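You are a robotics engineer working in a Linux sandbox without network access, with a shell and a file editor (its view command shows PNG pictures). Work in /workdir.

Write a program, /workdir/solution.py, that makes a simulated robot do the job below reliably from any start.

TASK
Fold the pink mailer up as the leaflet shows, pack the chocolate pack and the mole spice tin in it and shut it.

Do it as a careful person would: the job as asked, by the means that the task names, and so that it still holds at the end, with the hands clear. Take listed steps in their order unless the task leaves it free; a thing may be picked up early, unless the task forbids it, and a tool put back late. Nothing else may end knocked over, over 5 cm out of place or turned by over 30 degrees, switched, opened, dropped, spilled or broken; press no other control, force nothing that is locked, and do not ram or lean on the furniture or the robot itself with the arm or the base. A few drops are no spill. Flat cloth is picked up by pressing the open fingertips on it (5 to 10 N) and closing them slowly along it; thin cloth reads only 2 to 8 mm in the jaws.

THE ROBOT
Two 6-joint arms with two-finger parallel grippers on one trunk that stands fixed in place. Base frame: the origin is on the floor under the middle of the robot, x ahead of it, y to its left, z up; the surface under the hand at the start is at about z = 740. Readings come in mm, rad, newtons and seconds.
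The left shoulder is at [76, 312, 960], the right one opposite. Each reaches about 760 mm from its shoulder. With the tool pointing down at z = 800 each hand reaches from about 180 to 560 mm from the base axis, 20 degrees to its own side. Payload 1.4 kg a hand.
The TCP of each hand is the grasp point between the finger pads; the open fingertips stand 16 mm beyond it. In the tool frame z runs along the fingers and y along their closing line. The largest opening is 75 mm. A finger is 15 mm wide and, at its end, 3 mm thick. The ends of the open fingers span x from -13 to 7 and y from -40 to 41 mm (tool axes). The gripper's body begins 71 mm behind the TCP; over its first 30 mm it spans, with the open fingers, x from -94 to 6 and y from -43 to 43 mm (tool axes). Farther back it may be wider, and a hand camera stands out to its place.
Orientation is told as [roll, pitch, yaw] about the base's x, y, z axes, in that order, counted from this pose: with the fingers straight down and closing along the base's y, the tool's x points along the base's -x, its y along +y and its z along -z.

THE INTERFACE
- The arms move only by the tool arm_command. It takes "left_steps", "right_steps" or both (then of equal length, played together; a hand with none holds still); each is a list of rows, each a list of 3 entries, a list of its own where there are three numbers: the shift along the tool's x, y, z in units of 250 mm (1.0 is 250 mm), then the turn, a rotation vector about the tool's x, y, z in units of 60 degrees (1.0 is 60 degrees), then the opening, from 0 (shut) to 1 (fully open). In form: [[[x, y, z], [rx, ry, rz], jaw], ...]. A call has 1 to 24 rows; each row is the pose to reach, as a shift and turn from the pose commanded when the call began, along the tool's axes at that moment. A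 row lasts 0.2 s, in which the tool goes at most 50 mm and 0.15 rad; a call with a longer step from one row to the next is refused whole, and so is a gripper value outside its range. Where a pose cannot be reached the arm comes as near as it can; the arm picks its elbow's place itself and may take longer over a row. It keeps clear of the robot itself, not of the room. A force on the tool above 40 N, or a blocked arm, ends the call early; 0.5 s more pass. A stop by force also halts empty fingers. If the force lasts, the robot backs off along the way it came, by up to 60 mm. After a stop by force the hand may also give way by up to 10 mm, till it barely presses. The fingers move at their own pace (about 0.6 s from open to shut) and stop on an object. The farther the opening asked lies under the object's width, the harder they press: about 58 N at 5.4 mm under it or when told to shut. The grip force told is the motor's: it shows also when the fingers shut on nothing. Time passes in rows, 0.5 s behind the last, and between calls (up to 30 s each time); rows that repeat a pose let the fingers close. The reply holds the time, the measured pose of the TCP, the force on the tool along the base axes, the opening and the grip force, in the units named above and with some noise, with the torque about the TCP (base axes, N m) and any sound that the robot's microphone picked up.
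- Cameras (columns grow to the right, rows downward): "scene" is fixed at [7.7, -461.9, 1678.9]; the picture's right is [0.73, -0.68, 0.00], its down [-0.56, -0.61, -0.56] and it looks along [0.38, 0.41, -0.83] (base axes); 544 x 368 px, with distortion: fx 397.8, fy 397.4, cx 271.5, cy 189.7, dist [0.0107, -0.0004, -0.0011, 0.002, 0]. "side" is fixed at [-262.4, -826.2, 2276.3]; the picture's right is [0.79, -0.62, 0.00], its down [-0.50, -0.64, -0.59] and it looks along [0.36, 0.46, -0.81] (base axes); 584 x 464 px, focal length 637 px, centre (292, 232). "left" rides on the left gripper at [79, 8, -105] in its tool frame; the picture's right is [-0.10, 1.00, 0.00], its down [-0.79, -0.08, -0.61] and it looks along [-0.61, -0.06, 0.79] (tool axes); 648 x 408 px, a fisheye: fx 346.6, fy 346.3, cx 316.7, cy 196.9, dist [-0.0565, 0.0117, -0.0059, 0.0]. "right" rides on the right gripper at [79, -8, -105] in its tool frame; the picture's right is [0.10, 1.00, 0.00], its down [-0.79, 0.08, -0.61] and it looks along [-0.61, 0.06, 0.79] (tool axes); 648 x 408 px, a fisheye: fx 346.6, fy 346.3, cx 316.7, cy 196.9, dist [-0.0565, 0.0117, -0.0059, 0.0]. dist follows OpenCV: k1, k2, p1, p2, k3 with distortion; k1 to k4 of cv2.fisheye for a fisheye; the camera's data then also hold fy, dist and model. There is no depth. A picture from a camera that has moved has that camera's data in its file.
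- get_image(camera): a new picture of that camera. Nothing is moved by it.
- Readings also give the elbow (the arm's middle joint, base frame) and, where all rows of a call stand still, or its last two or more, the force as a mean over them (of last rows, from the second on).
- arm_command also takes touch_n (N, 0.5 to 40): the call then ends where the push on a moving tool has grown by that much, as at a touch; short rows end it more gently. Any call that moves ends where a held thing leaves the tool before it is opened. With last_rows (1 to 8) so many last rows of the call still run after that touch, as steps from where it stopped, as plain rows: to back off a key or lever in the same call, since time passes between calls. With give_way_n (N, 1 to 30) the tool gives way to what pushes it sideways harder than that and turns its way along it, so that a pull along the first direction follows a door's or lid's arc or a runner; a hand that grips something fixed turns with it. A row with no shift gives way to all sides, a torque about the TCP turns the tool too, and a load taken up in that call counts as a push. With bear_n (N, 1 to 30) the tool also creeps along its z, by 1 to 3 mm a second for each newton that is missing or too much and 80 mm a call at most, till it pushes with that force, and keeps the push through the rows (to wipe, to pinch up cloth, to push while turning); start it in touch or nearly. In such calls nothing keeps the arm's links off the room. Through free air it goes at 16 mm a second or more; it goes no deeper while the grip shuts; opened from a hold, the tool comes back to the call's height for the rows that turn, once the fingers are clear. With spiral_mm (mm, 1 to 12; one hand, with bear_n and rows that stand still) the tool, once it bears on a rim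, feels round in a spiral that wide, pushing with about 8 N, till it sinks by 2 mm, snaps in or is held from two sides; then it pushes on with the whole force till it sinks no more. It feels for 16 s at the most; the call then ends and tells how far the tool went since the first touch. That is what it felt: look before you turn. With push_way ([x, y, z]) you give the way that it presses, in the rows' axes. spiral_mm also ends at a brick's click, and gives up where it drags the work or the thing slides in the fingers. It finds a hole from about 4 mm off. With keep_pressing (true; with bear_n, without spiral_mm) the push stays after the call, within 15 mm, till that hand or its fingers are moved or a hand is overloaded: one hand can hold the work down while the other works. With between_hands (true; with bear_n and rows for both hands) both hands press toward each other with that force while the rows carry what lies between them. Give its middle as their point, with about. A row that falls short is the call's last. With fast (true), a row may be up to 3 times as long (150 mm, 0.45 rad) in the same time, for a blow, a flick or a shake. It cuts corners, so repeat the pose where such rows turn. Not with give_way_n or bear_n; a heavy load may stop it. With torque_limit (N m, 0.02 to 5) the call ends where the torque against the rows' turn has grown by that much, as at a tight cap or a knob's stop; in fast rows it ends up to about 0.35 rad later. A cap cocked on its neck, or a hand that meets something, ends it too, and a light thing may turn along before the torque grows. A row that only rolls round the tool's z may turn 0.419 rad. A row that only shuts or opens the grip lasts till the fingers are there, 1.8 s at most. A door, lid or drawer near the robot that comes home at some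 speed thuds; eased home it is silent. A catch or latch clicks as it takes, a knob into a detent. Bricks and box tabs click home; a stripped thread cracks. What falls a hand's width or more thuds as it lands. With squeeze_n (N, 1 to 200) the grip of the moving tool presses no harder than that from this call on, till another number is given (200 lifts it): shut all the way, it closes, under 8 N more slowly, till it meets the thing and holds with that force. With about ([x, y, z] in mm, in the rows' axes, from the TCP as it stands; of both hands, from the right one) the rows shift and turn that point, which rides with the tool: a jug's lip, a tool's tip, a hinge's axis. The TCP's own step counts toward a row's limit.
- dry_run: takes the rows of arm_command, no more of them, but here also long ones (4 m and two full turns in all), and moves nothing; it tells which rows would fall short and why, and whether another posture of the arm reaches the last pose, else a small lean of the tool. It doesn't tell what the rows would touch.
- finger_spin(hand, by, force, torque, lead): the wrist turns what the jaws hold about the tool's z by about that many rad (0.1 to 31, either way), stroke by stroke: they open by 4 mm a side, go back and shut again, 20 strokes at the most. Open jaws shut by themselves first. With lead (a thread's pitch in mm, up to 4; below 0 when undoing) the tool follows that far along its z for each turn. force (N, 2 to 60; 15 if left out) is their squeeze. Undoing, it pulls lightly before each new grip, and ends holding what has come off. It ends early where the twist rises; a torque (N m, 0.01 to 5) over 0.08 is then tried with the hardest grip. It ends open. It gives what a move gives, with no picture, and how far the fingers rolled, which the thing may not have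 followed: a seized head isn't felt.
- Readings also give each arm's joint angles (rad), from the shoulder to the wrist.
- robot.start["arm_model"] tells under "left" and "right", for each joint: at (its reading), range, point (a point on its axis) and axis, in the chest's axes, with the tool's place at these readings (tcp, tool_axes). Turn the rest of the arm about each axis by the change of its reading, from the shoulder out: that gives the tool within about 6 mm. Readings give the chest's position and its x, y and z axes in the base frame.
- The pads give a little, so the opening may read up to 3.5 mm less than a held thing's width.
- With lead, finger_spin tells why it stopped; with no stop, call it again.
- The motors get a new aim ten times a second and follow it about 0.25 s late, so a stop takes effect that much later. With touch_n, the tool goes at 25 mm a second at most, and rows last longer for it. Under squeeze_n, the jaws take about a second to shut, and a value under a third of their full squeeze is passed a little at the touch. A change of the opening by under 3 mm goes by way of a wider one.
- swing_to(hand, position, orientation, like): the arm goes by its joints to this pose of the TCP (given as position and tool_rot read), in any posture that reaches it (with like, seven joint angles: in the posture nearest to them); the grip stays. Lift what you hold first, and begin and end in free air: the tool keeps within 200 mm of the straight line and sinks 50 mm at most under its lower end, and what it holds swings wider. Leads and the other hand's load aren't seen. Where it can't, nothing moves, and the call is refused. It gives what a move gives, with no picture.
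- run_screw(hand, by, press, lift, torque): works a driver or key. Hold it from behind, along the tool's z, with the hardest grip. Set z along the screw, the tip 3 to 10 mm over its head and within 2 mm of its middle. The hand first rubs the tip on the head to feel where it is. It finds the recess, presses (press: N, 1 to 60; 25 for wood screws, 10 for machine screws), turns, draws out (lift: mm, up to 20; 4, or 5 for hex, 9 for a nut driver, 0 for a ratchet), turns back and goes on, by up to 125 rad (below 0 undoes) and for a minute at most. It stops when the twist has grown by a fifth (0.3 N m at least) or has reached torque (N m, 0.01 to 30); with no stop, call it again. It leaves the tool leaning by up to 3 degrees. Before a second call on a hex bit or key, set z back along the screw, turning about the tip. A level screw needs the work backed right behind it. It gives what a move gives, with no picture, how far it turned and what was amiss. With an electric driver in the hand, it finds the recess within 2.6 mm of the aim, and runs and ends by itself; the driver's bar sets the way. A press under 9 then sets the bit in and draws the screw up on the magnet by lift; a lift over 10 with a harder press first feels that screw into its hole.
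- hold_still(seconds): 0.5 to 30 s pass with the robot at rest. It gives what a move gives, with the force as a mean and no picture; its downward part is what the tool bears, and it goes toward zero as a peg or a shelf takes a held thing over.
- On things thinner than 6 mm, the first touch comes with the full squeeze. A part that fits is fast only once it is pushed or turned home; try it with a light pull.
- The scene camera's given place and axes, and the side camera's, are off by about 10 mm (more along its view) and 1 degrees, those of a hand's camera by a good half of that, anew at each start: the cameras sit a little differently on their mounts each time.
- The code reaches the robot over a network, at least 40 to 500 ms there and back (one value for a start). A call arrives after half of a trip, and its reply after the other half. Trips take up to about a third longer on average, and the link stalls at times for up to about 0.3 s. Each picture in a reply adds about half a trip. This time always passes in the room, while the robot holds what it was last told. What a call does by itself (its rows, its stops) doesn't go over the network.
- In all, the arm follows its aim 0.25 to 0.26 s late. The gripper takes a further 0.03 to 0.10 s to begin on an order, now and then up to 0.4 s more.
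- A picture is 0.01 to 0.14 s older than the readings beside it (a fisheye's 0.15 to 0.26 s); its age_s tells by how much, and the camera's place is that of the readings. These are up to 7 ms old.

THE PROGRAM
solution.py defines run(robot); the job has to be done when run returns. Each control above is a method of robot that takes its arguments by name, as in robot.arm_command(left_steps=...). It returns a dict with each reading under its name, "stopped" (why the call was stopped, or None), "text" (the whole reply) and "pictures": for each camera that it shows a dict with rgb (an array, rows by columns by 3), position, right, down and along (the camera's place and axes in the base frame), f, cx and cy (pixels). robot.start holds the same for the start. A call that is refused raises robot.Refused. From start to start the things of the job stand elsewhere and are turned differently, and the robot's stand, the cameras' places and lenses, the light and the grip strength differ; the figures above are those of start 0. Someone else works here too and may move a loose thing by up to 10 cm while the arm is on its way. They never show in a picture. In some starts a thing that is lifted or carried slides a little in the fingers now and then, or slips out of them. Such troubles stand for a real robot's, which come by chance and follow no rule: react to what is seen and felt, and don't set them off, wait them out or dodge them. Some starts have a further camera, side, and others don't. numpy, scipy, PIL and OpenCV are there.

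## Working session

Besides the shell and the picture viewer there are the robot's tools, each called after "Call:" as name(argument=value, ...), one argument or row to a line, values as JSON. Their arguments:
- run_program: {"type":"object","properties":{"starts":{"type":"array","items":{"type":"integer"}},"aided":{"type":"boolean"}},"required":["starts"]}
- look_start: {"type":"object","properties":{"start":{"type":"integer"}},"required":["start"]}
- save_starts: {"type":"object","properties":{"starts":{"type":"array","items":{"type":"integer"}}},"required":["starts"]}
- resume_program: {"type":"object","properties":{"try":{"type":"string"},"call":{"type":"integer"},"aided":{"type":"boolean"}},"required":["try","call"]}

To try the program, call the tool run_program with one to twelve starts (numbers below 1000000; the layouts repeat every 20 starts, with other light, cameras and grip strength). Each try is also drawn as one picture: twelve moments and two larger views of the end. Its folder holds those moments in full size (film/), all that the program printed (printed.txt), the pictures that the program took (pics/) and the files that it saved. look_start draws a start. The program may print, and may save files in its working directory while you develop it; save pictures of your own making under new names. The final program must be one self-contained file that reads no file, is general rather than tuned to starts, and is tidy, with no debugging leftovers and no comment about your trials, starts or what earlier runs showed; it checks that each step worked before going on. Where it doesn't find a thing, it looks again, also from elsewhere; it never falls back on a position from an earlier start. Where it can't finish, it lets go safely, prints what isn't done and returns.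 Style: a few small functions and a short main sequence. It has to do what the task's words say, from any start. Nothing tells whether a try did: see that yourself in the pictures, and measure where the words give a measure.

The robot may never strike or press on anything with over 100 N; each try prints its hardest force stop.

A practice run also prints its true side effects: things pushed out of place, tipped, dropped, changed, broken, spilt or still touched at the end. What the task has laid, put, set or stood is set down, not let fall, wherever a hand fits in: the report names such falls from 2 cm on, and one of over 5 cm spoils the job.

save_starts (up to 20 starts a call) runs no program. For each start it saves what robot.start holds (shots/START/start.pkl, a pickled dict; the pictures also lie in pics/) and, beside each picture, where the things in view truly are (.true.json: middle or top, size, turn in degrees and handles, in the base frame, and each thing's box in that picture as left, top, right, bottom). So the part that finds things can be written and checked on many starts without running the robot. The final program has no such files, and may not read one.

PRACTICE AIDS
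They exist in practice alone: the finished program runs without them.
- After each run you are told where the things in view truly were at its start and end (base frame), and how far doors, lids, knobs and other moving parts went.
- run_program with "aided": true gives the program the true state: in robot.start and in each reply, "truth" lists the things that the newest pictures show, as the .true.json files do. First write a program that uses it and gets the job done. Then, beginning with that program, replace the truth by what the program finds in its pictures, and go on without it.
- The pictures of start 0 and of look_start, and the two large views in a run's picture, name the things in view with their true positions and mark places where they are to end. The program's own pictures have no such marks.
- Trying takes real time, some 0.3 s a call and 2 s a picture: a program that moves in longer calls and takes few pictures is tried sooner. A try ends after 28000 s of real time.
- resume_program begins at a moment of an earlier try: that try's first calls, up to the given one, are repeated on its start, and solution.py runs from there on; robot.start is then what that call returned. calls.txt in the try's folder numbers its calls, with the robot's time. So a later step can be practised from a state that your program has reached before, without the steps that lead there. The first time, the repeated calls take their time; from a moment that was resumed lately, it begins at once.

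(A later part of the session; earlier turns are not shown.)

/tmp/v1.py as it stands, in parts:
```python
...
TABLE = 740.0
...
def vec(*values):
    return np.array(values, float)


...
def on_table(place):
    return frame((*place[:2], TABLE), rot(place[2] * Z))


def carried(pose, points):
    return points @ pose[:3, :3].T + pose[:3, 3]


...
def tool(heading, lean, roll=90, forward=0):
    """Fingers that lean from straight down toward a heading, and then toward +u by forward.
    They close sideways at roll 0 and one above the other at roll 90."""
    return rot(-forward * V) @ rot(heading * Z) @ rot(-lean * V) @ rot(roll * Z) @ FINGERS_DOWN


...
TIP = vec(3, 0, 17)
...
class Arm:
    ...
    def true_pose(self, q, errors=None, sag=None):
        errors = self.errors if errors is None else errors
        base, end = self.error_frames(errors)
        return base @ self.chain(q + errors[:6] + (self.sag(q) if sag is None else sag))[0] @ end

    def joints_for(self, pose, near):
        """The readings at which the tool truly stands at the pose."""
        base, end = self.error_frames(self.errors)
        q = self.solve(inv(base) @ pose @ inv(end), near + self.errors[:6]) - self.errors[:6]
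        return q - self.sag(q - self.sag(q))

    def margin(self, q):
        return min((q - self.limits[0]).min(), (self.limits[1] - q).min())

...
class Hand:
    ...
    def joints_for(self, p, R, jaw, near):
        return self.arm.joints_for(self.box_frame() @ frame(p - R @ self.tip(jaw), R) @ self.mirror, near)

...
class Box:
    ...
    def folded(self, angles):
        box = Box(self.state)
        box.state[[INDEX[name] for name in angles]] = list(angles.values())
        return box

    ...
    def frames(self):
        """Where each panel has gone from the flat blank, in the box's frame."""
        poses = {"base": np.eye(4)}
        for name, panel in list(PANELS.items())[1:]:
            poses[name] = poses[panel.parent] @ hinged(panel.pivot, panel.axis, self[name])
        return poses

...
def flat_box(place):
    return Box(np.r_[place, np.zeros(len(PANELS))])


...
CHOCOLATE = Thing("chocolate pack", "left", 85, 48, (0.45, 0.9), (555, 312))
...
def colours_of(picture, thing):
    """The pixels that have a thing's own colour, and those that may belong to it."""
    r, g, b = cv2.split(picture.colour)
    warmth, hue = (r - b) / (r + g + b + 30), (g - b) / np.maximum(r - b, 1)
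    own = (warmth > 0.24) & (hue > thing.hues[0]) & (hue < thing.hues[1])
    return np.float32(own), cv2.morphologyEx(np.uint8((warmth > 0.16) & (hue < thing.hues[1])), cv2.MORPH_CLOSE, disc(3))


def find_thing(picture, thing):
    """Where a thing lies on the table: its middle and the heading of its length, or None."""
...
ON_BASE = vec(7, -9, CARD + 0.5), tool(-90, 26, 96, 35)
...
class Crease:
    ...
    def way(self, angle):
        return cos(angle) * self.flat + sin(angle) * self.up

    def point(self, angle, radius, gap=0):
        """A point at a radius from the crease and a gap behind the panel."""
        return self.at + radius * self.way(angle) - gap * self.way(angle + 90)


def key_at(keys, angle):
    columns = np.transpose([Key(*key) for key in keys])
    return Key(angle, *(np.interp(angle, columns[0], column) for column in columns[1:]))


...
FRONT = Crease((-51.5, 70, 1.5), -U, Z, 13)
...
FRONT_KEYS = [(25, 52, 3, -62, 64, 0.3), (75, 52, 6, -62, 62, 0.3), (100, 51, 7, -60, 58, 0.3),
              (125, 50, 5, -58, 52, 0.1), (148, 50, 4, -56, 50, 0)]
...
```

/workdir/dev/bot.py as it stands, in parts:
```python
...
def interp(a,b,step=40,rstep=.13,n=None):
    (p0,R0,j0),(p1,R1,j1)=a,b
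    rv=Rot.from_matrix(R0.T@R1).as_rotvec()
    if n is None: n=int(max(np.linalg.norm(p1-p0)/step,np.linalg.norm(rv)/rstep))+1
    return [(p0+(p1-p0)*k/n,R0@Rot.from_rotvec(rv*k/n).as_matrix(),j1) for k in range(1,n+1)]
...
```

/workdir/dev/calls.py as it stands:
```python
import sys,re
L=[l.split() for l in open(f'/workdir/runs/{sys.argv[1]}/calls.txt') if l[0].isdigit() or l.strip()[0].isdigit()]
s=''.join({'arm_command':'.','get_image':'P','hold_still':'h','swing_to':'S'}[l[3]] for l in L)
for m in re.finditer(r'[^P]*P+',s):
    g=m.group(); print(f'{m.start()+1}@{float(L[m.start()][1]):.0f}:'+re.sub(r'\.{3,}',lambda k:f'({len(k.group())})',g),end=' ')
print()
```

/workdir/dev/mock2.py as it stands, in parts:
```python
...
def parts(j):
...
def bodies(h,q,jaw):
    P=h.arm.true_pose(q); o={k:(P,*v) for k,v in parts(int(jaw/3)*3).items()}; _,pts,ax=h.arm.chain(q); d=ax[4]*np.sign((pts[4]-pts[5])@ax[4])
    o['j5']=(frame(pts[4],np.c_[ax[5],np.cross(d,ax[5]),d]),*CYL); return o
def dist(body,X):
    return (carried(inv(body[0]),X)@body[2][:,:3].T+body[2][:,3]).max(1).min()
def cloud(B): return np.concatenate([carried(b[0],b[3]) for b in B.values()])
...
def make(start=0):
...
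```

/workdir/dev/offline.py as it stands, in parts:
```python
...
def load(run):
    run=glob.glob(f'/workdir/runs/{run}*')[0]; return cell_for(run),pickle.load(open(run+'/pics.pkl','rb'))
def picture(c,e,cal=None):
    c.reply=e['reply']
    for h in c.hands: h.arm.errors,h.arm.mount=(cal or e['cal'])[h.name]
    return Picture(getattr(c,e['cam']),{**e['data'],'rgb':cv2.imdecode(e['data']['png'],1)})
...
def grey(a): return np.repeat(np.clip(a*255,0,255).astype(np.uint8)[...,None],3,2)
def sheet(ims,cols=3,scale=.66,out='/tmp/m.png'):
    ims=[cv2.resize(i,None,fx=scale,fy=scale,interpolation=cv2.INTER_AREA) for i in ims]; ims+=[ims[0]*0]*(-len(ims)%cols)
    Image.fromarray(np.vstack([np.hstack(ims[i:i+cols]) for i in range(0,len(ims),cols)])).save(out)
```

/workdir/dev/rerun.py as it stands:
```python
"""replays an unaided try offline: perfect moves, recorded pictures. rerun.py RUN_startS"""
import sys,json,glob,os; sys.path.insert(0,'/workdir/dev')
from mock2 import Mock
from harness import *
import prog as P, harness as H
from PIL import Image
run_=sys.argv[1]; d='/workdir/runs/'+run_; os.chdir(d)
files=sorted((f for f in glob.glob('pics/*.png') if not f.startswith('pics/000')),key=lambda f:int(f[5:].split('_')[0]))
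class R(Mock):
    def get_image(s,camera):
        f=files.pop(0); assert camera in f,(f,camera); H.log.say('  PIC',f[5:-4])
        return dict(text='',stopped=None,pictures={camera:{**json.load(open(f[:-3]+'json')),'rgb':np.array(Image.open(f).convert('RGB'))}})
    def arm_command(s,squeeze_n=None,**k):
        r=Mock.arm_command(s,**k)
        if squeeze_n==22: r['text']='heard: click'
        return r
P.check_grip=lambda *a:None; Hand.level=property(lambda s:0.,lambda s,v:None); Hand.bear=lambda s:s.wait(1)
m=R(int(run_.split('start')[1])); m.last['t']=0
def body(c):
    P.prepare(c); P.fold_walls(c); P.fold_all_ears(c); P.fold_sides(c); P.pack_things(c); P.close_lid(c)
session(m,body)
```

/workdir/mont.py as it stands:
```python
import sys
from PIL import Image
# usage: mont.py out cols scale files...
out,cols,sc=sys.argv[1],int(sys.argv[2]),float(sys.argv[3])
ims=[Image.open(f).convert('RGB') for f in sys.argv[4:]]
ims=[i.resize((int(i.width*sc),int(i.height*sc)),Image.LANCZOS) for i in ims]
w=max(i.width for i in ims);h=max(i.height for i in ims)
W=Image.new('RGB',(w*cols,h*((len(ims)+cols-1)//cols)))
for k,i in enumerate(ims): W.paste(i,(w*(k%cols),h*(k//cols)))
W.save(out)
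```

View /tmp/m.png

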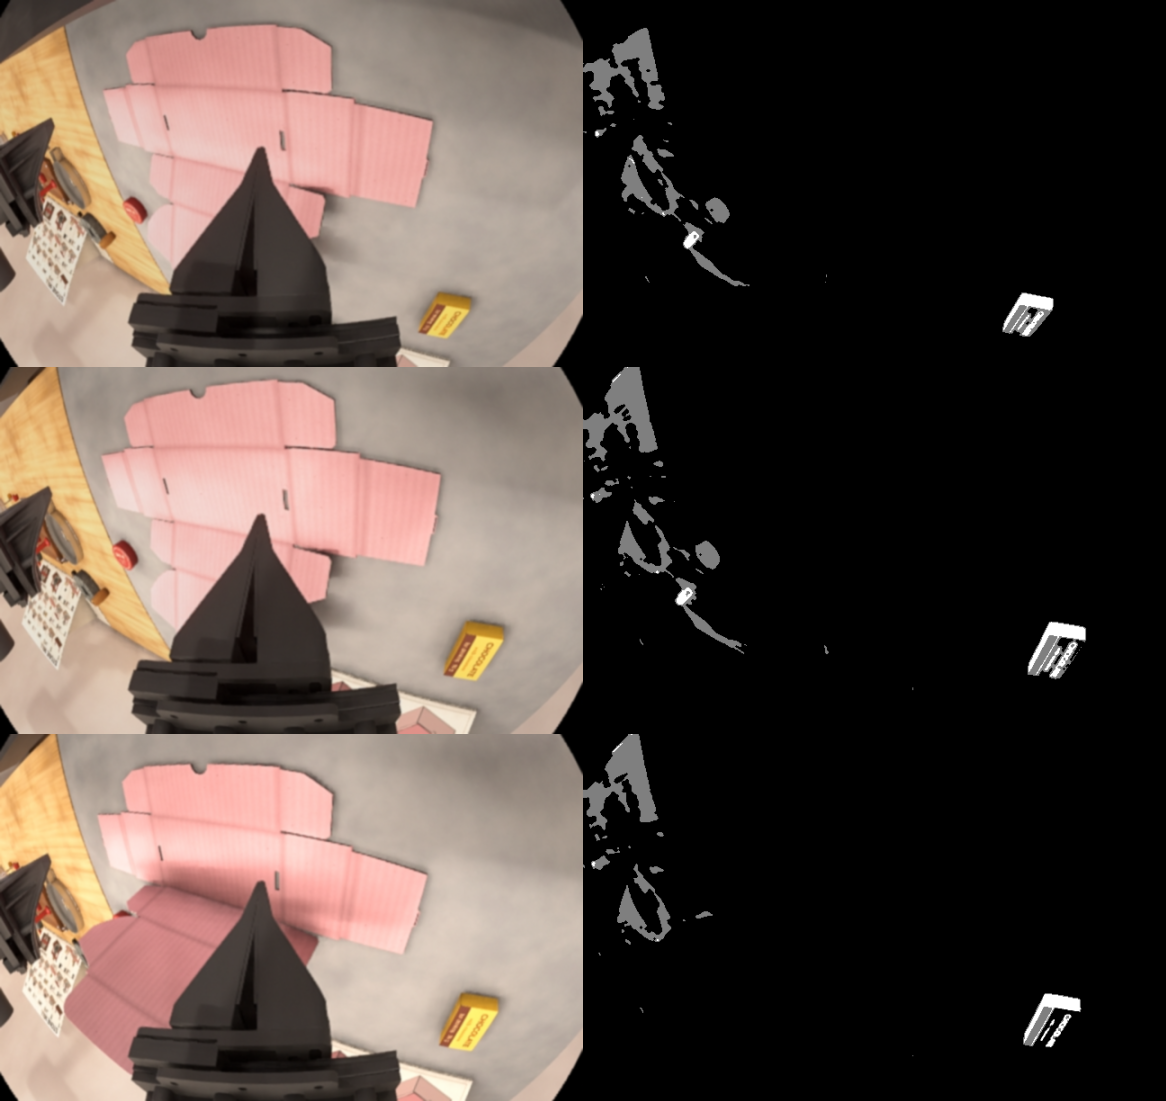

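```bash
cd /workdir
cat > /tmp/t2.py <<'EOF'
import sys; sys.path.insert(0,'/workdir/dev')
from mock2 import *
import itertools
m,c=make(0); h=c.left; o=c.right
def holder(box):
    c.box=box; q=o.joints_for(vec(19,-10,3.5),tool(-90,38,0,6),0,o.arm.home); return cloud(bodies(o,q,0))
def ev(a,r,gap,head,lean,roll,v,x=430,ear=3):
    box=flat_box((x,0,0)).folded({'front':a,'back':80,'left front ear':ear,'left wing':10}); other=holder(box)
    p=FRONT.point(a,r,gap); p[1]=v; R=tool(head,lean,roll)
    try: q=h.joints_for(p,R,0,h.arm.home)
    except Setback: return None
    B=bodies(h,q,0); fr=box.frames(); T=on_table(box.place)
    D=lambda n,skip=():min(dist(b,carried(T@fr[n],FILL[n]))-1.5 for k,b in B.items() if k[:3] not in skip)
    W=cloud(B); Wn=np.concatenate([carried(b[0],b[3]) for k,b in B.items() if k[:3]!='tip'])
    mg=np.minimum(q-h.arm.limits[0],h.arm.limits[1]-q)
    return dict(ear=D('left front ear'),wall=D('front',('tip',)),tipwall=D('front'),rest=min(D(n) for n in('left outer','left inner','left wing','lid','back','left back ear')),table=Wn[:,2].min()-TABLE,body=np.maximum(W[:,0]-170,W[:,2]-845).min(),other=min(dist(b,other) for b in B.values()),J=mg.min()+.0,j=mg.argmin()+1)
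def show(tag,d): print(tag,None if d is None else ' '.join(f'{k}={v:.0f}' for k,v in d.items()))
if __name__=='__main__':
    for a in (35,50,75,100,115,135,148):
        k=key_at(FRONT_KEYS,a); show(f'now a={a}',ev(a,k.radius,k.gap,k.heading,k.lean,90,70))
    for a in (35,60,90,115):
      for head,lean,roll in ((-45,64,90),(-30,62,90),(-62,64,45),(-50,60,60),(-62,70,90),(-62,55,90),(-50,55,0),(-62,64,135),(-40,55,45)):
        show(f'a={a} {head,lean,roll}',ev(a,52,5,head,lean,roll,70))
EOF
python3 /tmp/t2.py
```

```text
now a=35 ear=-4 wall=10 tipwall=-3 rest=19 table=23 body=13 other=75 J=14 j=4
now a=50 ear=-4 wall=10 tipwall=-3 rest=23 table=34 body=21 other=71 J=21 j=4
now a=75 ear=-4 wall=13 tipwall=-3 rest=32 table=47 body=39 other=65 J=26 j=3
now a=100 ear=-3 wall=16 tipwall=-3 rest=38 table=56 body=59 other=57 J=31 j=3
now a=115 ear=-1 wall=18 tipwall=-3 rest=36 table=58 body=74 other=52 J=35 j=3
now a=135 ear=1 wall=20 tipwall=-2 rest=25 table=54 body=90 other=39 J=40 j=3
now a=148 ear=2 wall=22 tipwall=-3 rest=21 table=46 body=98 other=41 J=42 j=3
a=35 (-45, 64, 90) ear=-4 wall=11 tipwall=-4 rest=40 table=21 body=-4 other=82 J=-10 j=4
a=35 (-30, 62, 90) ear=-3 wall=13 tipwall=-3 rest=39 table=24 body=-5 other=82 J=-14 j=4
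a=35 (-62, 64, 45) ear=-3 wall=10 tipwall=-3 rest=41 table=-4 body=16 other=86 J=18 j=4
a=35 (-50, 60, 60) ear=-3 wall=10 tipwall=-3 rest=34 table=19 body=1 other=81 J=13 j=4
a=35 (-62, 70, 90) ear=-5 wall=10 tipwall=-4 rest=11 table=12 body=11 other=78 J=-2 j=4
a=35 (-62, 55, 90) ear=-3 wall=10 tipwall=-3 rest=27 table=35 body=16 other=74 J=23 j=3
a=35 (-50, 55, 0) ear=0 wall=10 tipwall=-3 rest=44 table=9 body=33 other=72 J=17 j=3
a=35 (-62, 64, 135) ear=-3 wall=10 tipwall=-3 rest=20 table=-23 body=37 other=82 J=1 j=4
a=35 (-40, 55, 45) ear=0 wall=11 tipwall=-3 rest=34 table=17 body=-4 other=70 J=15 j=3
a=60 (-45, 64, 90) ear=-4 wall=13 tipwall=-3 rest=33 table=38 body=11 other=74 J=-1 j=4
a=60 (-30, 62, 90) ear=-1 wall=16 tipwall=-2 rest=33 table=41 body=11 other=69 J=-5 j=4
a=60 (-62, 64, 45) ear=-3 wall=11 tipwall=-3 rest=44 table=13 body=31 other=68 J=22 j=3
a=60 (-50, 60, 60) ear=-3 wall=12 tipwall=-3 rest=45 table=36 body=16 other=65 J=18 j=3
a=60 (-62, 70, 90) ear=-4 wall=12 tipwall=-3 rest=20 table=29 body=26 other=70 J=6 j=4
a=60 (-62, 55, 90) ear=-4 wall=11 tipwall=-3 rest=35 table=52 body=31 other=68 J=26 j=3
a=60 (-50, 55, 0) ear=4 wall=12 tipwall=-2 rest=32 table=26 body=48 other=71 J=20 j=3
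a=60 (-62, 64, 135) ear=-2 wall=11 tipwall=-0 rest=23 table=-6 body=52 other=66 J=9 j=6
a=60 (-40, 55, 45) ear=1 wall=14 tipwall=-3 rest=42 table=34 body=11 other=67 J=18 j=3
a=90 (-45, 64, 90) ear=-2 wall=18 tipwall=-3 rest=33 table=48 body=37 other=61 J=9 j=4
a=90 (-30, 62, 90) ear=1 wall=21 tipwall=-1 rest=37 table=51 body=32 other=57 J=5 j=4
a=90 (-62, 64, 45) ear=0 wall=14 tipwall=-2 rest=38 table=22 body=56 other=49 J=28 j=3
a=90 (-50, 60, 60) ear=-2 wall=16 tipwall=-3 rest=48 table=45 body=42 other=57 J=23 j=3
a=90 (-62, 70, 90) ear=-4 wall=15 tipwall=-2 rest=28 table=39 body=51 other=60 J=15 j=4
a=90 (-62, 55, 90) ear=-4 wall=14 tipwall=-4 rest=40 table=61 body=56 other=57 J=32 j=3
a=90 (-50, 55, 0) ear=8 wall=16 tipwall=-0 rest=34 table=35 body=73 other=57 J=25 j=3
a=90 (-62, 64, 135) ear=-3 wall=14 tipwall=-3 rest=17 table=3 body=77 other=46 J=10 j=6
a=90 (-40, 55, 45) ear=3 wall=18 tipwall=-3 rest=44 table=44 body=36 other=54 J=23 j=3
a=115 (-45, 64, 90) ear=-1 wall=21 tipwall=-3 rest=32 table=45 body=59 other=53 J=13 j=4
a=115 (-30, 62, 90) ear=2 wall=25 tipwall=-1 rest=33 table=48 body=55 other=44 J=9 j=4
a=115 (-62, 64, 45) ear=4 wall=17 tipwall=-1 rest=31 table=19 body=79 other=47 J=33 j=3
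a=115 (-50, 60, 60) ear=1 wall=20 tipwall=-1 rest=39 table=43 body=64 other=51 J=28 j=3
a=115 (-62, 70, 90) ear=-3 wall=18 tipwall=-3 rest=26 table=36 body=73 other=54 J=19 j=4
a=115 (-62, 55, 90) ear=-2 wall=17 tipwall=-3 rest=31 table=59 body=79 other=50 J=38 j=3
a=115 (-50, 55, 0) ear=7 wall=20 tipwall=2 rest=33 table=33 body=93 other=43 J=30 j=3
a=115 (-62, 64, 135) ear=-2 wall=17 tipwall=-3 rest=5 table=0 body=100 other=44 J=11 j=6
a=115 (-40, 55, 45) ear=5 wall=22 tipwall=-1 rest=37 table=41 body=59 other=47 J=28 j=3
```

```bash
cd /workdir; cat > /tmp/t3.py <<'EOF'
import sys; sys.path.insert(0,'/workdir/dev'); sys.path.insert(0,'/tmp')
from t2 import *
from multiprocessing import Pool
HO={}
def full(a,r,head,lean,roll,v,x=428,ears_in=False):
    box=flat_box((x,0,0)).folded({'front':a,'back':82,'left wing':10,**({f'{s} {e} ear':90 for s in('left','right') for e in('front','back')} if ears_in else {})}); c.box=box
    if (x,ears_in) not in HO: HO[x,ears_in]=cloud(bodies(o,o.joints_for(*(ON_BASE if ears_in else (vec(19,-10,3.5),tool(-90,38,0,6))),0,o.arm.home),0))
    R=tool(head,lean,roll); T=on_table(box.place); fr=box.frames()
    V_=np.r_[parts(0)['tip+'][2],parts(0)['tip-'][2],parts(0)['fing+'][2],parts(0)['fing-'][2]]; off=(V_-TIP)@R.T
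    rad=r+off@FRONT.way(a); ah=off@FRONT.way(a+90); vv=v+off[:,1]
    gap=1.5+ah[(rad<62.3)&(vv<85)].max()
    p=FRONT.point(a,r,gap); p[1]=v
    E=(vv>86)&(vv<133)&(rad<np.interp(vv,[85,108,132],[60.5,58.5,44.5]))
    ear=np.degrees(np.arctan2(ah[E]-gap+1.5,vv[E]-85)).max() if E.any() else -90
    try: q=h.joints_for(p,R,0,h.arm.home)
    except Setback: return None
    B=bodies(h,q,0); W=cloud(B); Wn=np.concatenate([carried(b[0],b[3]) for k,b in B.items() if k[:3]!='tip'])
    D=lambda n:min(dist(b,carried(T@fr[n],FILL[n]))-1.5 for k,b in B.items())
    mg=np.minimum(q-h.arm.limits[0],h.arm.limits[1]-q)
    return dict(gap=gap,ear=ear,rest=min(D(n) for n in('left outer','left wing','lid','back','left back ear')),table=Wn[:,2].min()-TABLE,body=np.maximum(W[:,0]-170,W[:,2]-845).min(),other=min(dist(b,HO[x,ears_in]) for b in B.values()),J=mg.min(),j=mg.argmin()+1)
def line(k):
    r,head,lean,roll,v=k; D=[full(a,r,head,lean,roll,v) for a in (28,45,75,105,125,149)]
    if any(d is None for d in D): return None
    return k,[round(d['gap']) for d in D],[round(d['ear']) for d in D],{n:round(min(d[n] for d in D)) for n in('rest','table','body','other','J')}
if __name__=='__main__':
    print(line((52,-62,64,90,70)))
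    K=list(itertools.product((52,),(-35,-45,-55,-62),(48,54,60),(0,30,60,90),(40,55,70)))
    for r in Pool(2).map(line,K):
        if r and max(r[2])<0 and r[3]['table']>=4 and r[3]['body']>=5 and r[3]['J']>=8 and r[3]['other']>=10: print(*r)
EOF
python3 /tmp/t3.py
```

```text
((52, -62, 64, 90, 70), [14, 15, 14, 11, 10, 8], [30, 24, 4, -11, -27, -32], {'rest': 20, 'table': 8, 'body': 3, 'other': 48, 'J': 7})
(52, -45, 48, 0, 70) [24, 15, 10, 6, 3, 4] [-90, -90, -90, -90, -72, -62] {'rest': 21, 'table': 4, 'body': 10, 'other': 16, 'J': 19}
```

```bash
cd /workdir; cat > /tmp/t4.py <<'EOF'
import sys; sys.path.insert(0,'/workdir/dev'); sys.path.insert(0,'/tmp')
from t3 import *
def one(k): return k,full(*k,x=430)
if __name__=='__main__':
  for a in (32,60,105,149):
    K=list(itertools.product((a,),(50,),(-35,-45,-55,-65),(45,52,59,66),(0,20,40,60,90),(40,52,64)))
    R=[(k,d) for k,d in Pool(2).map(one,K) if d and d['ear']<3 and d['table']>=3 and d['body']>=3 and d['J']>=6 and d['other']>=12 and d['rest']>5]
    R.sort(key=lambda kd:-min(kd[1]['table']*1.5,kd[1]['body'],kd[1]['J'],kd[1]['other']-8,25-kd[1]['gap']))
    print(len(R))
    for k,d in R[:9]: show(k,d)
EOF
python3 /tmp/t4.py; for n in 200 202 203 204 205 207 208 210 213 219; do echo -n "$n: "; python3 dev/calls.py 077_start$n | grep -oE "[0-9]+@[0-9]+:\(15\)h\(5\)PP.*" | cut -d' ' -f1-30 | sed -E 's/[0-9]+@[0-9]+://g; s/PP//g'; done
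```

```text
9
(32, 50, -45, 45, 0, 40) gap=27 ear=-90 rest=59 table=12 body=14 other=39 J=27 j=3
(32, 50, -45, 45, 0, 52) gap=27 ear=-90 rest=59 table=12 body=14 other=45 J=25 j=3
(32, 50, -45, 45, 0, 64) gap=27 ear=-90 rest=54 table=12 body=14 other=51 J=23 j=3
(32, 50, -55, 45, 0, 40) gap=28 ear=-90 rest=50 table=12 body=33 other=34 J=27 j=3
(32, 50, -55, 45, 0, 52) gap=28 ear=-90 rest=50 table=12 body=33 other=41 J=26 j=3
(32, 50, -55, 45, 0, 64) gap=28 ear=-90 rest=50 table=12 body=33 other=48 J=24 j=3
(32, 50, -65, 45, 0, 40) gap=28 ear=-90 rest=41 table=11 body=56 other=27 J=29 j=3
(32, 50, -65, 45, 0, 52) gap=28 ear=-90 rest=41 table=11 body=56 other=35 J=28 j=3
(32, 50, -65, 45, 0, 64) gap=28 ear=-90 rest=40 table=11 body=56 other=43 J=26 j=3
172
(60, 50, -35, 52, 90, 64) gap=10 ear=-50 rest=37 table=52 body=15 other=66 J=15 j=3
(60, 50, -35, 52, 90, 52) gap=10 ear=-90 rest=44 table=52 body=15 other=61 J=16 j=3
(60, 50, -35, 52, 90, 40) gap=10 ear=-90 rest=51 table=52 body=15 other=55 J=18 j=3
(60, 50, -55, 59, 0, 40) gap=11 ear=-90 rest=51 table=11 body=54 other=58 J=21 j=3
(60, 50, -55, 59, 0, 52) gap=11 ear=-90 rest=45 table=11 body=54 other=67 J=19 j=3
(60, 50, -55, 59, 0, 64) gap=11 ear=-90 rest=39 table=11 body=54 other=76 J=18 j=3
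(60, 50, -65, 59, 0, 40) gap=11 ear=-90 rest=45 table=11 body=70 other=52 J=24 j=3
(60, 50, -65, 59, 0, 52) gap=11 ear=-90 rest=42 table=11 body=70 other=62 J=22 j=3
(60, 50, -65, 59, 0, 64) gap=11 ear=-90 rest=38 table=11 body=70 other=70 J=21 j=3
235
(105, 50, -65, 59, 0, 40) gap=4 ear=-90 rest=41 table=23 body=113 other=31 J=33 j=3
(105, 50, -65, 59, 0, 52) gap=4 ear=-90 rest=46 table=23 body=113 other=41 J=32 j=3
(105, 50, -65, 59, 0, 64) gap=4 ear=-62 rest=41 table=23 body=113 other=52 J=31 j=3
(105, 50, -55, 59, 0, 40) gap=4 ear=-90 rest=48 table=23 body=89 other=31 J=30 j=3
(105, 50, -55, 59, 0, 52) gap=4 ear=-90 rest=43 table=23 body=89 other=41 J=28 j=3
(105, 50, -55, 59, 0, 64) gap=4 ear=-72 rest=38 table=23 body=89 other=50 J=27 j=3
(105, 50, -65, 52, 0, 52) gap=4 ear=-90 rest=45 table=40 body=120 other=33 J=37 j=3
(105, 50, -65, 52, 0, 64) gap=4 ear=-90 rest=39 table=40 body=120 other=44 J=36 j=3
(105, 50, -45, 59, 0, 40) gap=5 ear=-90 rest=47 table=23 body=71 other=31 J=28 j=3
139
(149, 50, -35, 45, 40, 64) gap=3 ear=-62 rest=28 table=41 body=87 other=31 J=41 j=3
(149, 50, -35, 59, 60, 52) gap=3 ear=-54 rest=25 table=24 body=79 other=33 J=26 j=4
(149, 50, -35, 59, 60, 64) gap=3 ear=-50 rest=25 table=24 body=79 other=39 J=25 j=4
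(149, 50, -35, 52, 40, 64) gap=3 ear=-58 rest=27 table=24 body=82 other=36 J=35 j=3
(149, 50, -35, 52, 60, 52) gap=3 ear=-58 rest=33 table=40 body=81 other=31 J=35 j=3
(149, 50, -35, 52, 60, 64) gap=3 ear=-54 rest=30 table=40 body=81 other=37 J=33 j=3
(149, 50, -45, 52, 40, 64) gap=3 ear=-51 rest=25 table=24 body=87 other=38 J=38 j=3
(149, 50, -45, 52, 40, 52) gap=3 ear=-60 rest=24 table=24 body=87 other=30 J=39 j=3
(149, 50, -55, 52, 40, 64) gap=4 ear=-44 rest=16 table=24 body=98 other=37 J=42 j=3
200: (15)h(5) (12)h(4) (5) (11)h(4) (5) (11)h(11)h(4) (11)h(11)h(4) (10) (8)SS (5) (7)h(6)h(28) (6) (10) (34)SS (5) (7) (5) .P .P (12) .P .P (11) (12)h(4) (5) (12)h(4) (12)h(4) (5) (9)h(3) (12)h(3)
202: 203: (15)h(5) (12)h(4) (5) (11)SS (5) (11)h(4) (5) (11)h(11)h(4) (11)h(11)h(4) (10) (5) (7)h(6)h(25) (6) (10) (5) (22) (6) (5) .P .P (11) .P .P .P (11) (12)h(4) (5) (12)h(4) (5) (12)h(4)
204: (15)h(5) (12)h(4) (10)h(4) (5) (11)h(11)h(4) (11)h(11)h(4) (10) (5) (7)h(6)h(22) (6) (10) (5) (26)SS (6) (5) .P .P .P .P (11) .P .P (11) (12)h(4) (12)h(4) (5) (9)h(3) (12)h(3) 
205: (15)h(5) (12)h(4) (5) (10)h(4) (5) (11)h(11)h(4) (11)h(11)h(4) (10) (5) (10) (7)h(6)h(22) (5) (7) (10) (22) (6) (5) .P .P (12) .P .P (11) (12)h(4) (12)h(4) (9)h(3) (13)h(3) 
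207: (15)h(5) (12)h(4) (5) (11)h(11)h(4) (11)h(11)h(4) (10) (10) (5) (7)h(6)h(22) (7) (10) (5) (10) (22) (6) (5) .P .P (12) .P .P (12) (12)h(4) (5) (12)h(4) (9)h(3) (5) (12)h(3) 
208: (15)h(5) (12)SS (5) (11)h(4) (5) (11)h(11)h(4) (11)h(11)h(4) (5) (10) (10) (7)h(6)h(22) (5) (6) (10) (22) (5) (6) (5) .P .P (11) .P .P .P .P (11) (12)h(4) (12)h(4) (5) (9)h(3)
210: (15)h(5) (12)h(4) (10)h(4) (5) (11)h(11)h(4) (11)h(11)h(4) (10) (5) (7)h(6)h(22) (6) (5) (10) (22) (6) (5) .P .P .P .P .P .. .P .P (3) .P .P .P (10)P .SS .P
213: (15)h(5) (12)h(4) (10)h(4) (5) (11)h(11)h(4) (11)h(11)h(4) (5) (10) (7)h(6)h(35)SS (5) (7) (10) (22) (6) (5) .P .P (9)SS .P (10) .P (10)P . (4)SS (5) (5) .P .P (12) .P
219: 
```

```bash
cd /workdir; python3 dev/calls.py 077_start210 | cut -d' ' -f55-; python3 dev/calls.py 077_start213 | cut -d' ' -f55-; python3 dev/calls.py 077_start202 | cut -d' ' -f18-; for n in 210 213; do ls runs/077_start$n/pics/*.png | xargs -n1 basename | sort -n | tail -42 | sed 's/.png//; s/_left/l/; s/_right/r/' | tr '\n' ' '; echo; done
```

```text
402@704:.P 404@706:.P 406@707:..PP 410@716:.P 412@720:.P 414@722:(3)PP 419@731:.P 421@733:.P 423@735:.P 425@736:(10)P 436@755:.SSPP 441@760:.P 443@764:.P 445@765:(11)PP 458@792:.P 460@796:.P 462@797:(11)PP 475@822:(12)h(4)PP 494@854:(5)PP 501@866:(12)h(4)PP 520@902:(12)h(4)PP 539@934:(5)PP 546@942:(9)h(3)PP 561@975:(12)h(3)PP 
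423@755:(9)SSPP 436@782:.P 438@783:(10)PP 450@806:.P 452@808:(10)P 463@828:.PP 466@831:(4)SSPP 474@843:(5)PP 481@854:(5)PP 488@864:.P 490@867:.P 492@869:(12)PP 506@896:.P 508@898:.P 510@903:.P 512@904:(11)PP 525@931:(12)h(4)PP 544@967:(12)h(4)PP 563@1000:(5)PP 570@1008:(11)h(3)PP 587@1043:(13)h(3)PP 
58@105:(5)PP 65@116:..P 68@120:.P 70@122:.P 72@125:.P 74@127:.P 76@131:.P 78@135:.P 80@137:..P 83@142:.P 85@145:.P 87@147:.P 89@149:.P 91@154:.P 93@158:.P 95@160:..PP 99@170:(14)h(4)PP 120@211:(5)PP 127@226:(5)PP 134@240:(13)h(5)PP 155@283:(5)PP 162@297:(16)h(5)PP 186@347:(12)h(4)PP 205@385:(5)PP 212@400:(11)h(4)PP 230@436:(5)PP 237@449:(11)h(11)h(4)PP 267@499:(11)h(11)h(4)PP 297@550:(10)PP 309@578:(5)PP 316@590:(10)PP 328@617:(7)h(6)h(23)PP 368@678:(6)PP 376@692:(11)PP 389@720:(5)PP 396@732:(9)SSPP 409@755:(22)PP 433@795:(5)PP 440@803:(7)PP 449@817:(5)PP 456@827:.P 458@830:.P 460@831:(11)PP 473@858:.P 475@863:.P 477@864:(13)PP 492@891:(12)h(4)PP 511@927:(12)h(4)PP 530@961:(5)PP 537@969:(9)h(3)PP 552@1003:(13)h(3)PP 
436r 442l 443r 445l 447l 449l 451l 454l 457l 458r 460l 462l 466l 467r 469l 471l 473l 485l 489l 490r 492l 494l 507l 508r 510r 512r 524l 525r 544l 545r 551l 552r 571l 572r 591l 592r 598l 599r 614l 615r 632l 633r 
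451l 452r 459l 460r 466l 467r 469l 472l 484l 485r 487l 499l 500r 502l 513l 515l 516r 524l 525r 531l 532r 538l 539r 541l 543l 557l 558r 560r 562r 564r 576l 577r 596l 597r 616l 617r 623l 624r 641l 642r 660l 661r 
```

```bash
cd /workdir/runs; a=077_start210/pics; b=077_start213/pics; python3 /workdir/mont.py /tmp/m.png 5 0.42 $a/445_left.png $a/447_left.png $a/449_left.png $a/451_left.png $a/454_left.png $a/460_left.png $a/462_left.png $a/469_left.png $a/471_left.png $a/473_left.png $a/485_left.png $a/489_left.png $a/492_left.png $b/469_left.png $b/472_left.png $b/484_left.png $b/487_left.png $b/499_left.png $b/502_left.png $b/513_left.png $b/515_left.png $b/524_left.png $b/531_left.png $b/541_left.png $b/543_left.png
```

```text
(no output)
```

View /tmp/m.png

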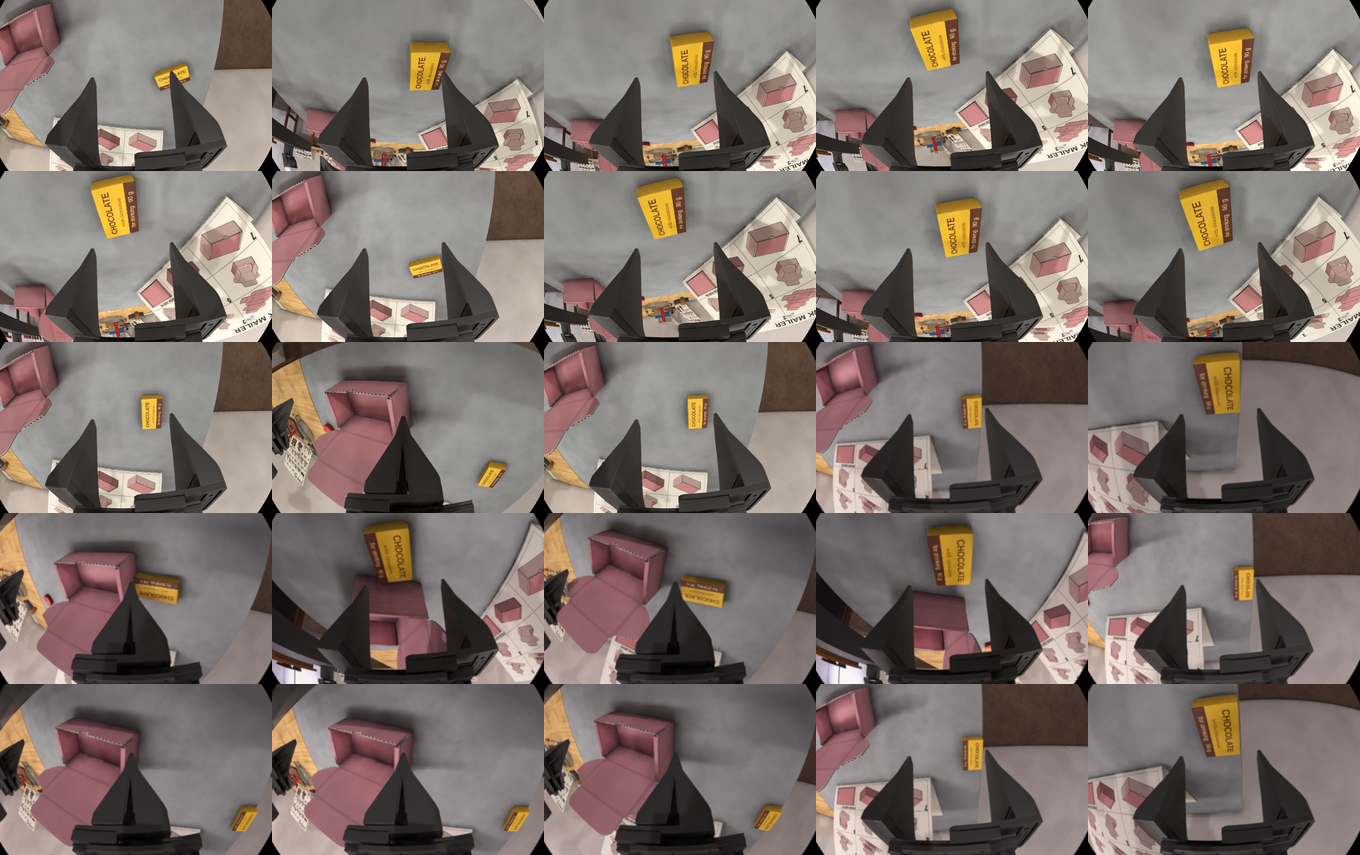

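Call:
save_starts(
  starts=[200,202,203,204,205,207,208,210,213,219],
)

```text
shots/200: start.pkl, pics/000_scene.true.json, pics/000_right.true.json, pics/000_left.true.json, pics/000_side.true.json
shots/202: start.pkl, pics/000_scene.true.json, pics/000_right.true.json, pics/000_left.true.json, pics/000_side.true.json
shots/203: start.pkl, pics/000_scene.true.json, pics/000_right.true.json, pics/000_left.true.json, pics/000_side.true.json
shots/204: start.pkl, pics/000_scene.true.json, pics/000_right.true.json, pics/000_left.true.json, pics/000_side.true.json
shots/205: start.pkl, pics/000_scene.true.json, pics/000_right.true.json, pics/000_left.true.json, pics/000_side.true.json
shots/207: start.pkl, pics/000_scene.true.json, pics/000_right.true.json, pics/000_left.true.json, pics/000_side.true.json
shots/208: start.pkl, pics/000_scene.true.json, pics/000_right.true.json, pics/000_left.true.json, pics/000_side.true.json
shots/210: start.pkl, pics/000_scene.true.json, pics/000_right.true.json, pics/000_left.true.json, pics/000_side.true.json
shots/213: start.pkl, pics/000_scene.true.json, pics/000_right.true.json, pics/000_left.true.json, pics/000_side.true.json
shots/219: start.pkl, pics/000_scene.true.json, pics/000_right.true.json, pics/000_left.true.json, pics/000_side.true.json
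```

```bash
cd /workdir; time (printf "%s\n" 200 202 203 204 205 207 208 210 213 219 | xargs -P2 -I{} sh -c 'timeout 280 python3 dev/rerun.py 077_start{} 2>&1 | tail -1'); for n in 200 202 203 204 205 207 208 210 213 219; do echo "$n: $(grep -B1 'MARK fold the front wall up' runs/077_start$n/out.txt | grep SEE | sed -E 's/.*at ([-0-9.,]+) /\1/; s/ (LLW|RBE|lid|LBE|RIW|TF|RLW|LIW|BW)=[^ ]*//g' | tr '\n' '|') $(grep -E 'END' runs/077_start$n/out.txt | cut -c1-80)"; done; grep -E "MARK (pack|park)|FIND|INTRAY" runs/077_start210/out.txt | cut -c1-60 | tail -16
```

```text
200: 432.7,0.2,-1.6 FW=36 LFE=4|438.8,-0.5,-2.3 FW=59 LFE=8| 
202: 427.2,-1.1,-3.4 FW=35 LFE=3|438.1,-0.7,-2.3 FW=57 LFE=8| 
203: 432.6,0.7,-2.1 FW=35 LFE=4|440.1,0.2,-2.4 FW=58 LFE=9|437.4,0.3,-2.3 FW=62 LFE=6| 
204: 431.7,0.8,-2.7 FW=36 LFE=4|435.8,0.9,-1.9 FW=65 RFE=-5| 
205: 432.6,-0.5,-2.7 FW=35 LFE=4|439.5,-1.9,-1.1 FW=68 RFE=-4| 
207: 431.7,1.0,-2.1 FW=37 LFE=3| 
208: 432.2,-0.8,-2.1 FW=38 LFE=4|437.6,-0.4,-1.9 FW=61 LFE=6| 
210: 431.6,-0.9,-2.6 FW=36 LFE=3|436.2,-0.4,-1.1 FW=66 RFE=-7| 
213: 430.0,-0.8,-2.5 FW=37 LFE=4|434.7,-1.1,-1.3 FW=67| END AssertionError(('pics/500_right.png', 'left')) ['body:20', 'pack_things:1502
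219: 433.6,-0.6,-2.0 FW=36 LFE=3|439.5,-2.2,0.5 FW=68 RFE=-9| 
MARK park call=409 t=0 real=47 cpu=45
  FIND chocolate pack None true None
  FIND chocolate pack 636,309,103 true None
MARK park call=418 t=0 real=48 cpu=46
  FIND chocolate pack 624,322,103 true None
  FIND chocolate pack 646,301,103 true None
  FIND chocolate pack 636,308,103 true None
  FIND chocolate pack 552,305,178 true None
MARK pack call=438 t=0 real=49 cpu=47
  FIND chocolate pack 551,308,179 true None
  FIND chocolate pack 551,308,179 true None
  INTRAY chocolate pack True
MARK pack call=455 t=0 real=50 cpu=48
  FIND spice tin 548,-258,137 true None
  FIND spice tin 547,-257,120 true None
  INTRAY spice tin True
real	4m43.241s
user	9m7.692s
sys	0m2.592s
```

```bash
cd /workdir; cat > /tmp/t5.py <<'EOF'
import sys; sys.path.insert(0,'/workdir/dev')
from offline import *
c,L=load('077_start210'); ims=[]
for e in L:
    if e['cam']=='left' and 385<e['call']<445 and not e['where'].startswith('measure'):
        p=picture(c,e); r=find_thing(p,CHOCOLATE); T=c.left.arm.true_pose(p.q)
        print(e['call'],e['where'],r,'tip',carried(T,TIP),'z',T[:3,2]*10,'q',p.q,'margin',c.left.arm.margin(p.q).round())
        if 'pick' in e['where'] and len(ims)<8:
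            own,mask=colours_of(p,CHOCOLATE); ims+=[p.rgb.astype(np.uint8)[:250,200:480],grey(own*.5+mask*.5)[:250,200:480]]
sheet(ims,4,1)
for e in L[:20]:
    if e['cam']=='left' and 'seek' in e['where']: print(e['call'],find_thing(picture(c,e),CHOCOLATE))
EOF
python3 /tmp/t5.py
```

```text
397 seek>picture [572.8 357.3 109.1] tip [439.1 268.1 929.3] z [  0.1  -0.  -10. ] q [ 3.1 38.7 61.3 83.8 88.4  3.8] margin 4.0
399 pick>picture [611.3 330.1 104.2] tip [568.  366.8 795. ] z [ 1.1 -3.2 -9.4] q [ -9.9  63.9  44.7  70.7  70.7 -79.6] margin 17.0
401 pick>picture [636.2 310.3 103.2] tip [603.8 338.4 792.8] z [ 2.1 -3.1 -9.3] q [ -6.3  63.8  46.1  62.2  71.1 -81.2] margin 26.0
403 pick>picture [624.1 322.5 103.5] tip [627.6 321.8 792.4] z [ 2.2 -4.3 -8.7] q [ -6.9  74.8  25.1  71.4  63.3 -82.2] margin 17.0
405 pick>picture [646.3 301.8 103.1] tip [619.1 330.8 794.8] z [ 2.1 -3.1 -9.3] q [ -5.4  69.7  34.1  67.7  70.9 -81.3] margin 20.0
411 pick>picture None tip [623.3 314.9 792.9] z [ 2.  -3.1 -9.3] q [ -3.6  75.7  22.4  73.7  71.5 -78.8] margin 14.0
413 seek>picture [635.5 308.6 103.2] tip [440.4 269.2 928.7] z [  0.1  -0.1 -10. ] q [ 2.9 39.1 60.8 83.9 88.3  3.1] margin 4.0
420 pick>picture [623.8 321.9 103.4] tip [628.  321.7 796.8] z [ 2.2 -4.3 -8.7] q [ -6.9  74.2  25.5  71.4  63.3 -82.4] margin 17.0
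422 pick>picture [646.3 301.3 103. ] tip [618.7 329.6 796.4] z [ 2.1 -3.1 -9.3] q [ -5.3  69.1  34.8  67.4  71.  -81.4] margin 21.0
424 pick>picture [636.1 307.6 103.1] tip [635.2 308.1 793.9] z [ 3.3 -2.9 -9. ] q [ -2.3  61.6  51.9  49.6  73.1 -79.1] margin 38.0
435 seek>picture [552.1 305.3 178.5] tip [440.7 270.6 927.2] z [  0.1  -0.  -10. ] q [ 2.8 39.  61.3 83.4 88.4  3.4] margin 5.0
440 seek>picture [551.  307.6 178.8] tip [439.2 268.6 931.3] z [  0.   -0.1 -10. ] q [ 2.9 39.  60.4 84.6 88.1  3.6] margin 3.0
442 pick>picture [550.7 308.1 178.9] tip [541.7 307.3 798.7] z [ 3.4 -0.1 -9.4] q [-2.  46.7 77.  40.2 88.1 -2.3] margin 48.0
30 [570.4 355.6 109.1]
```

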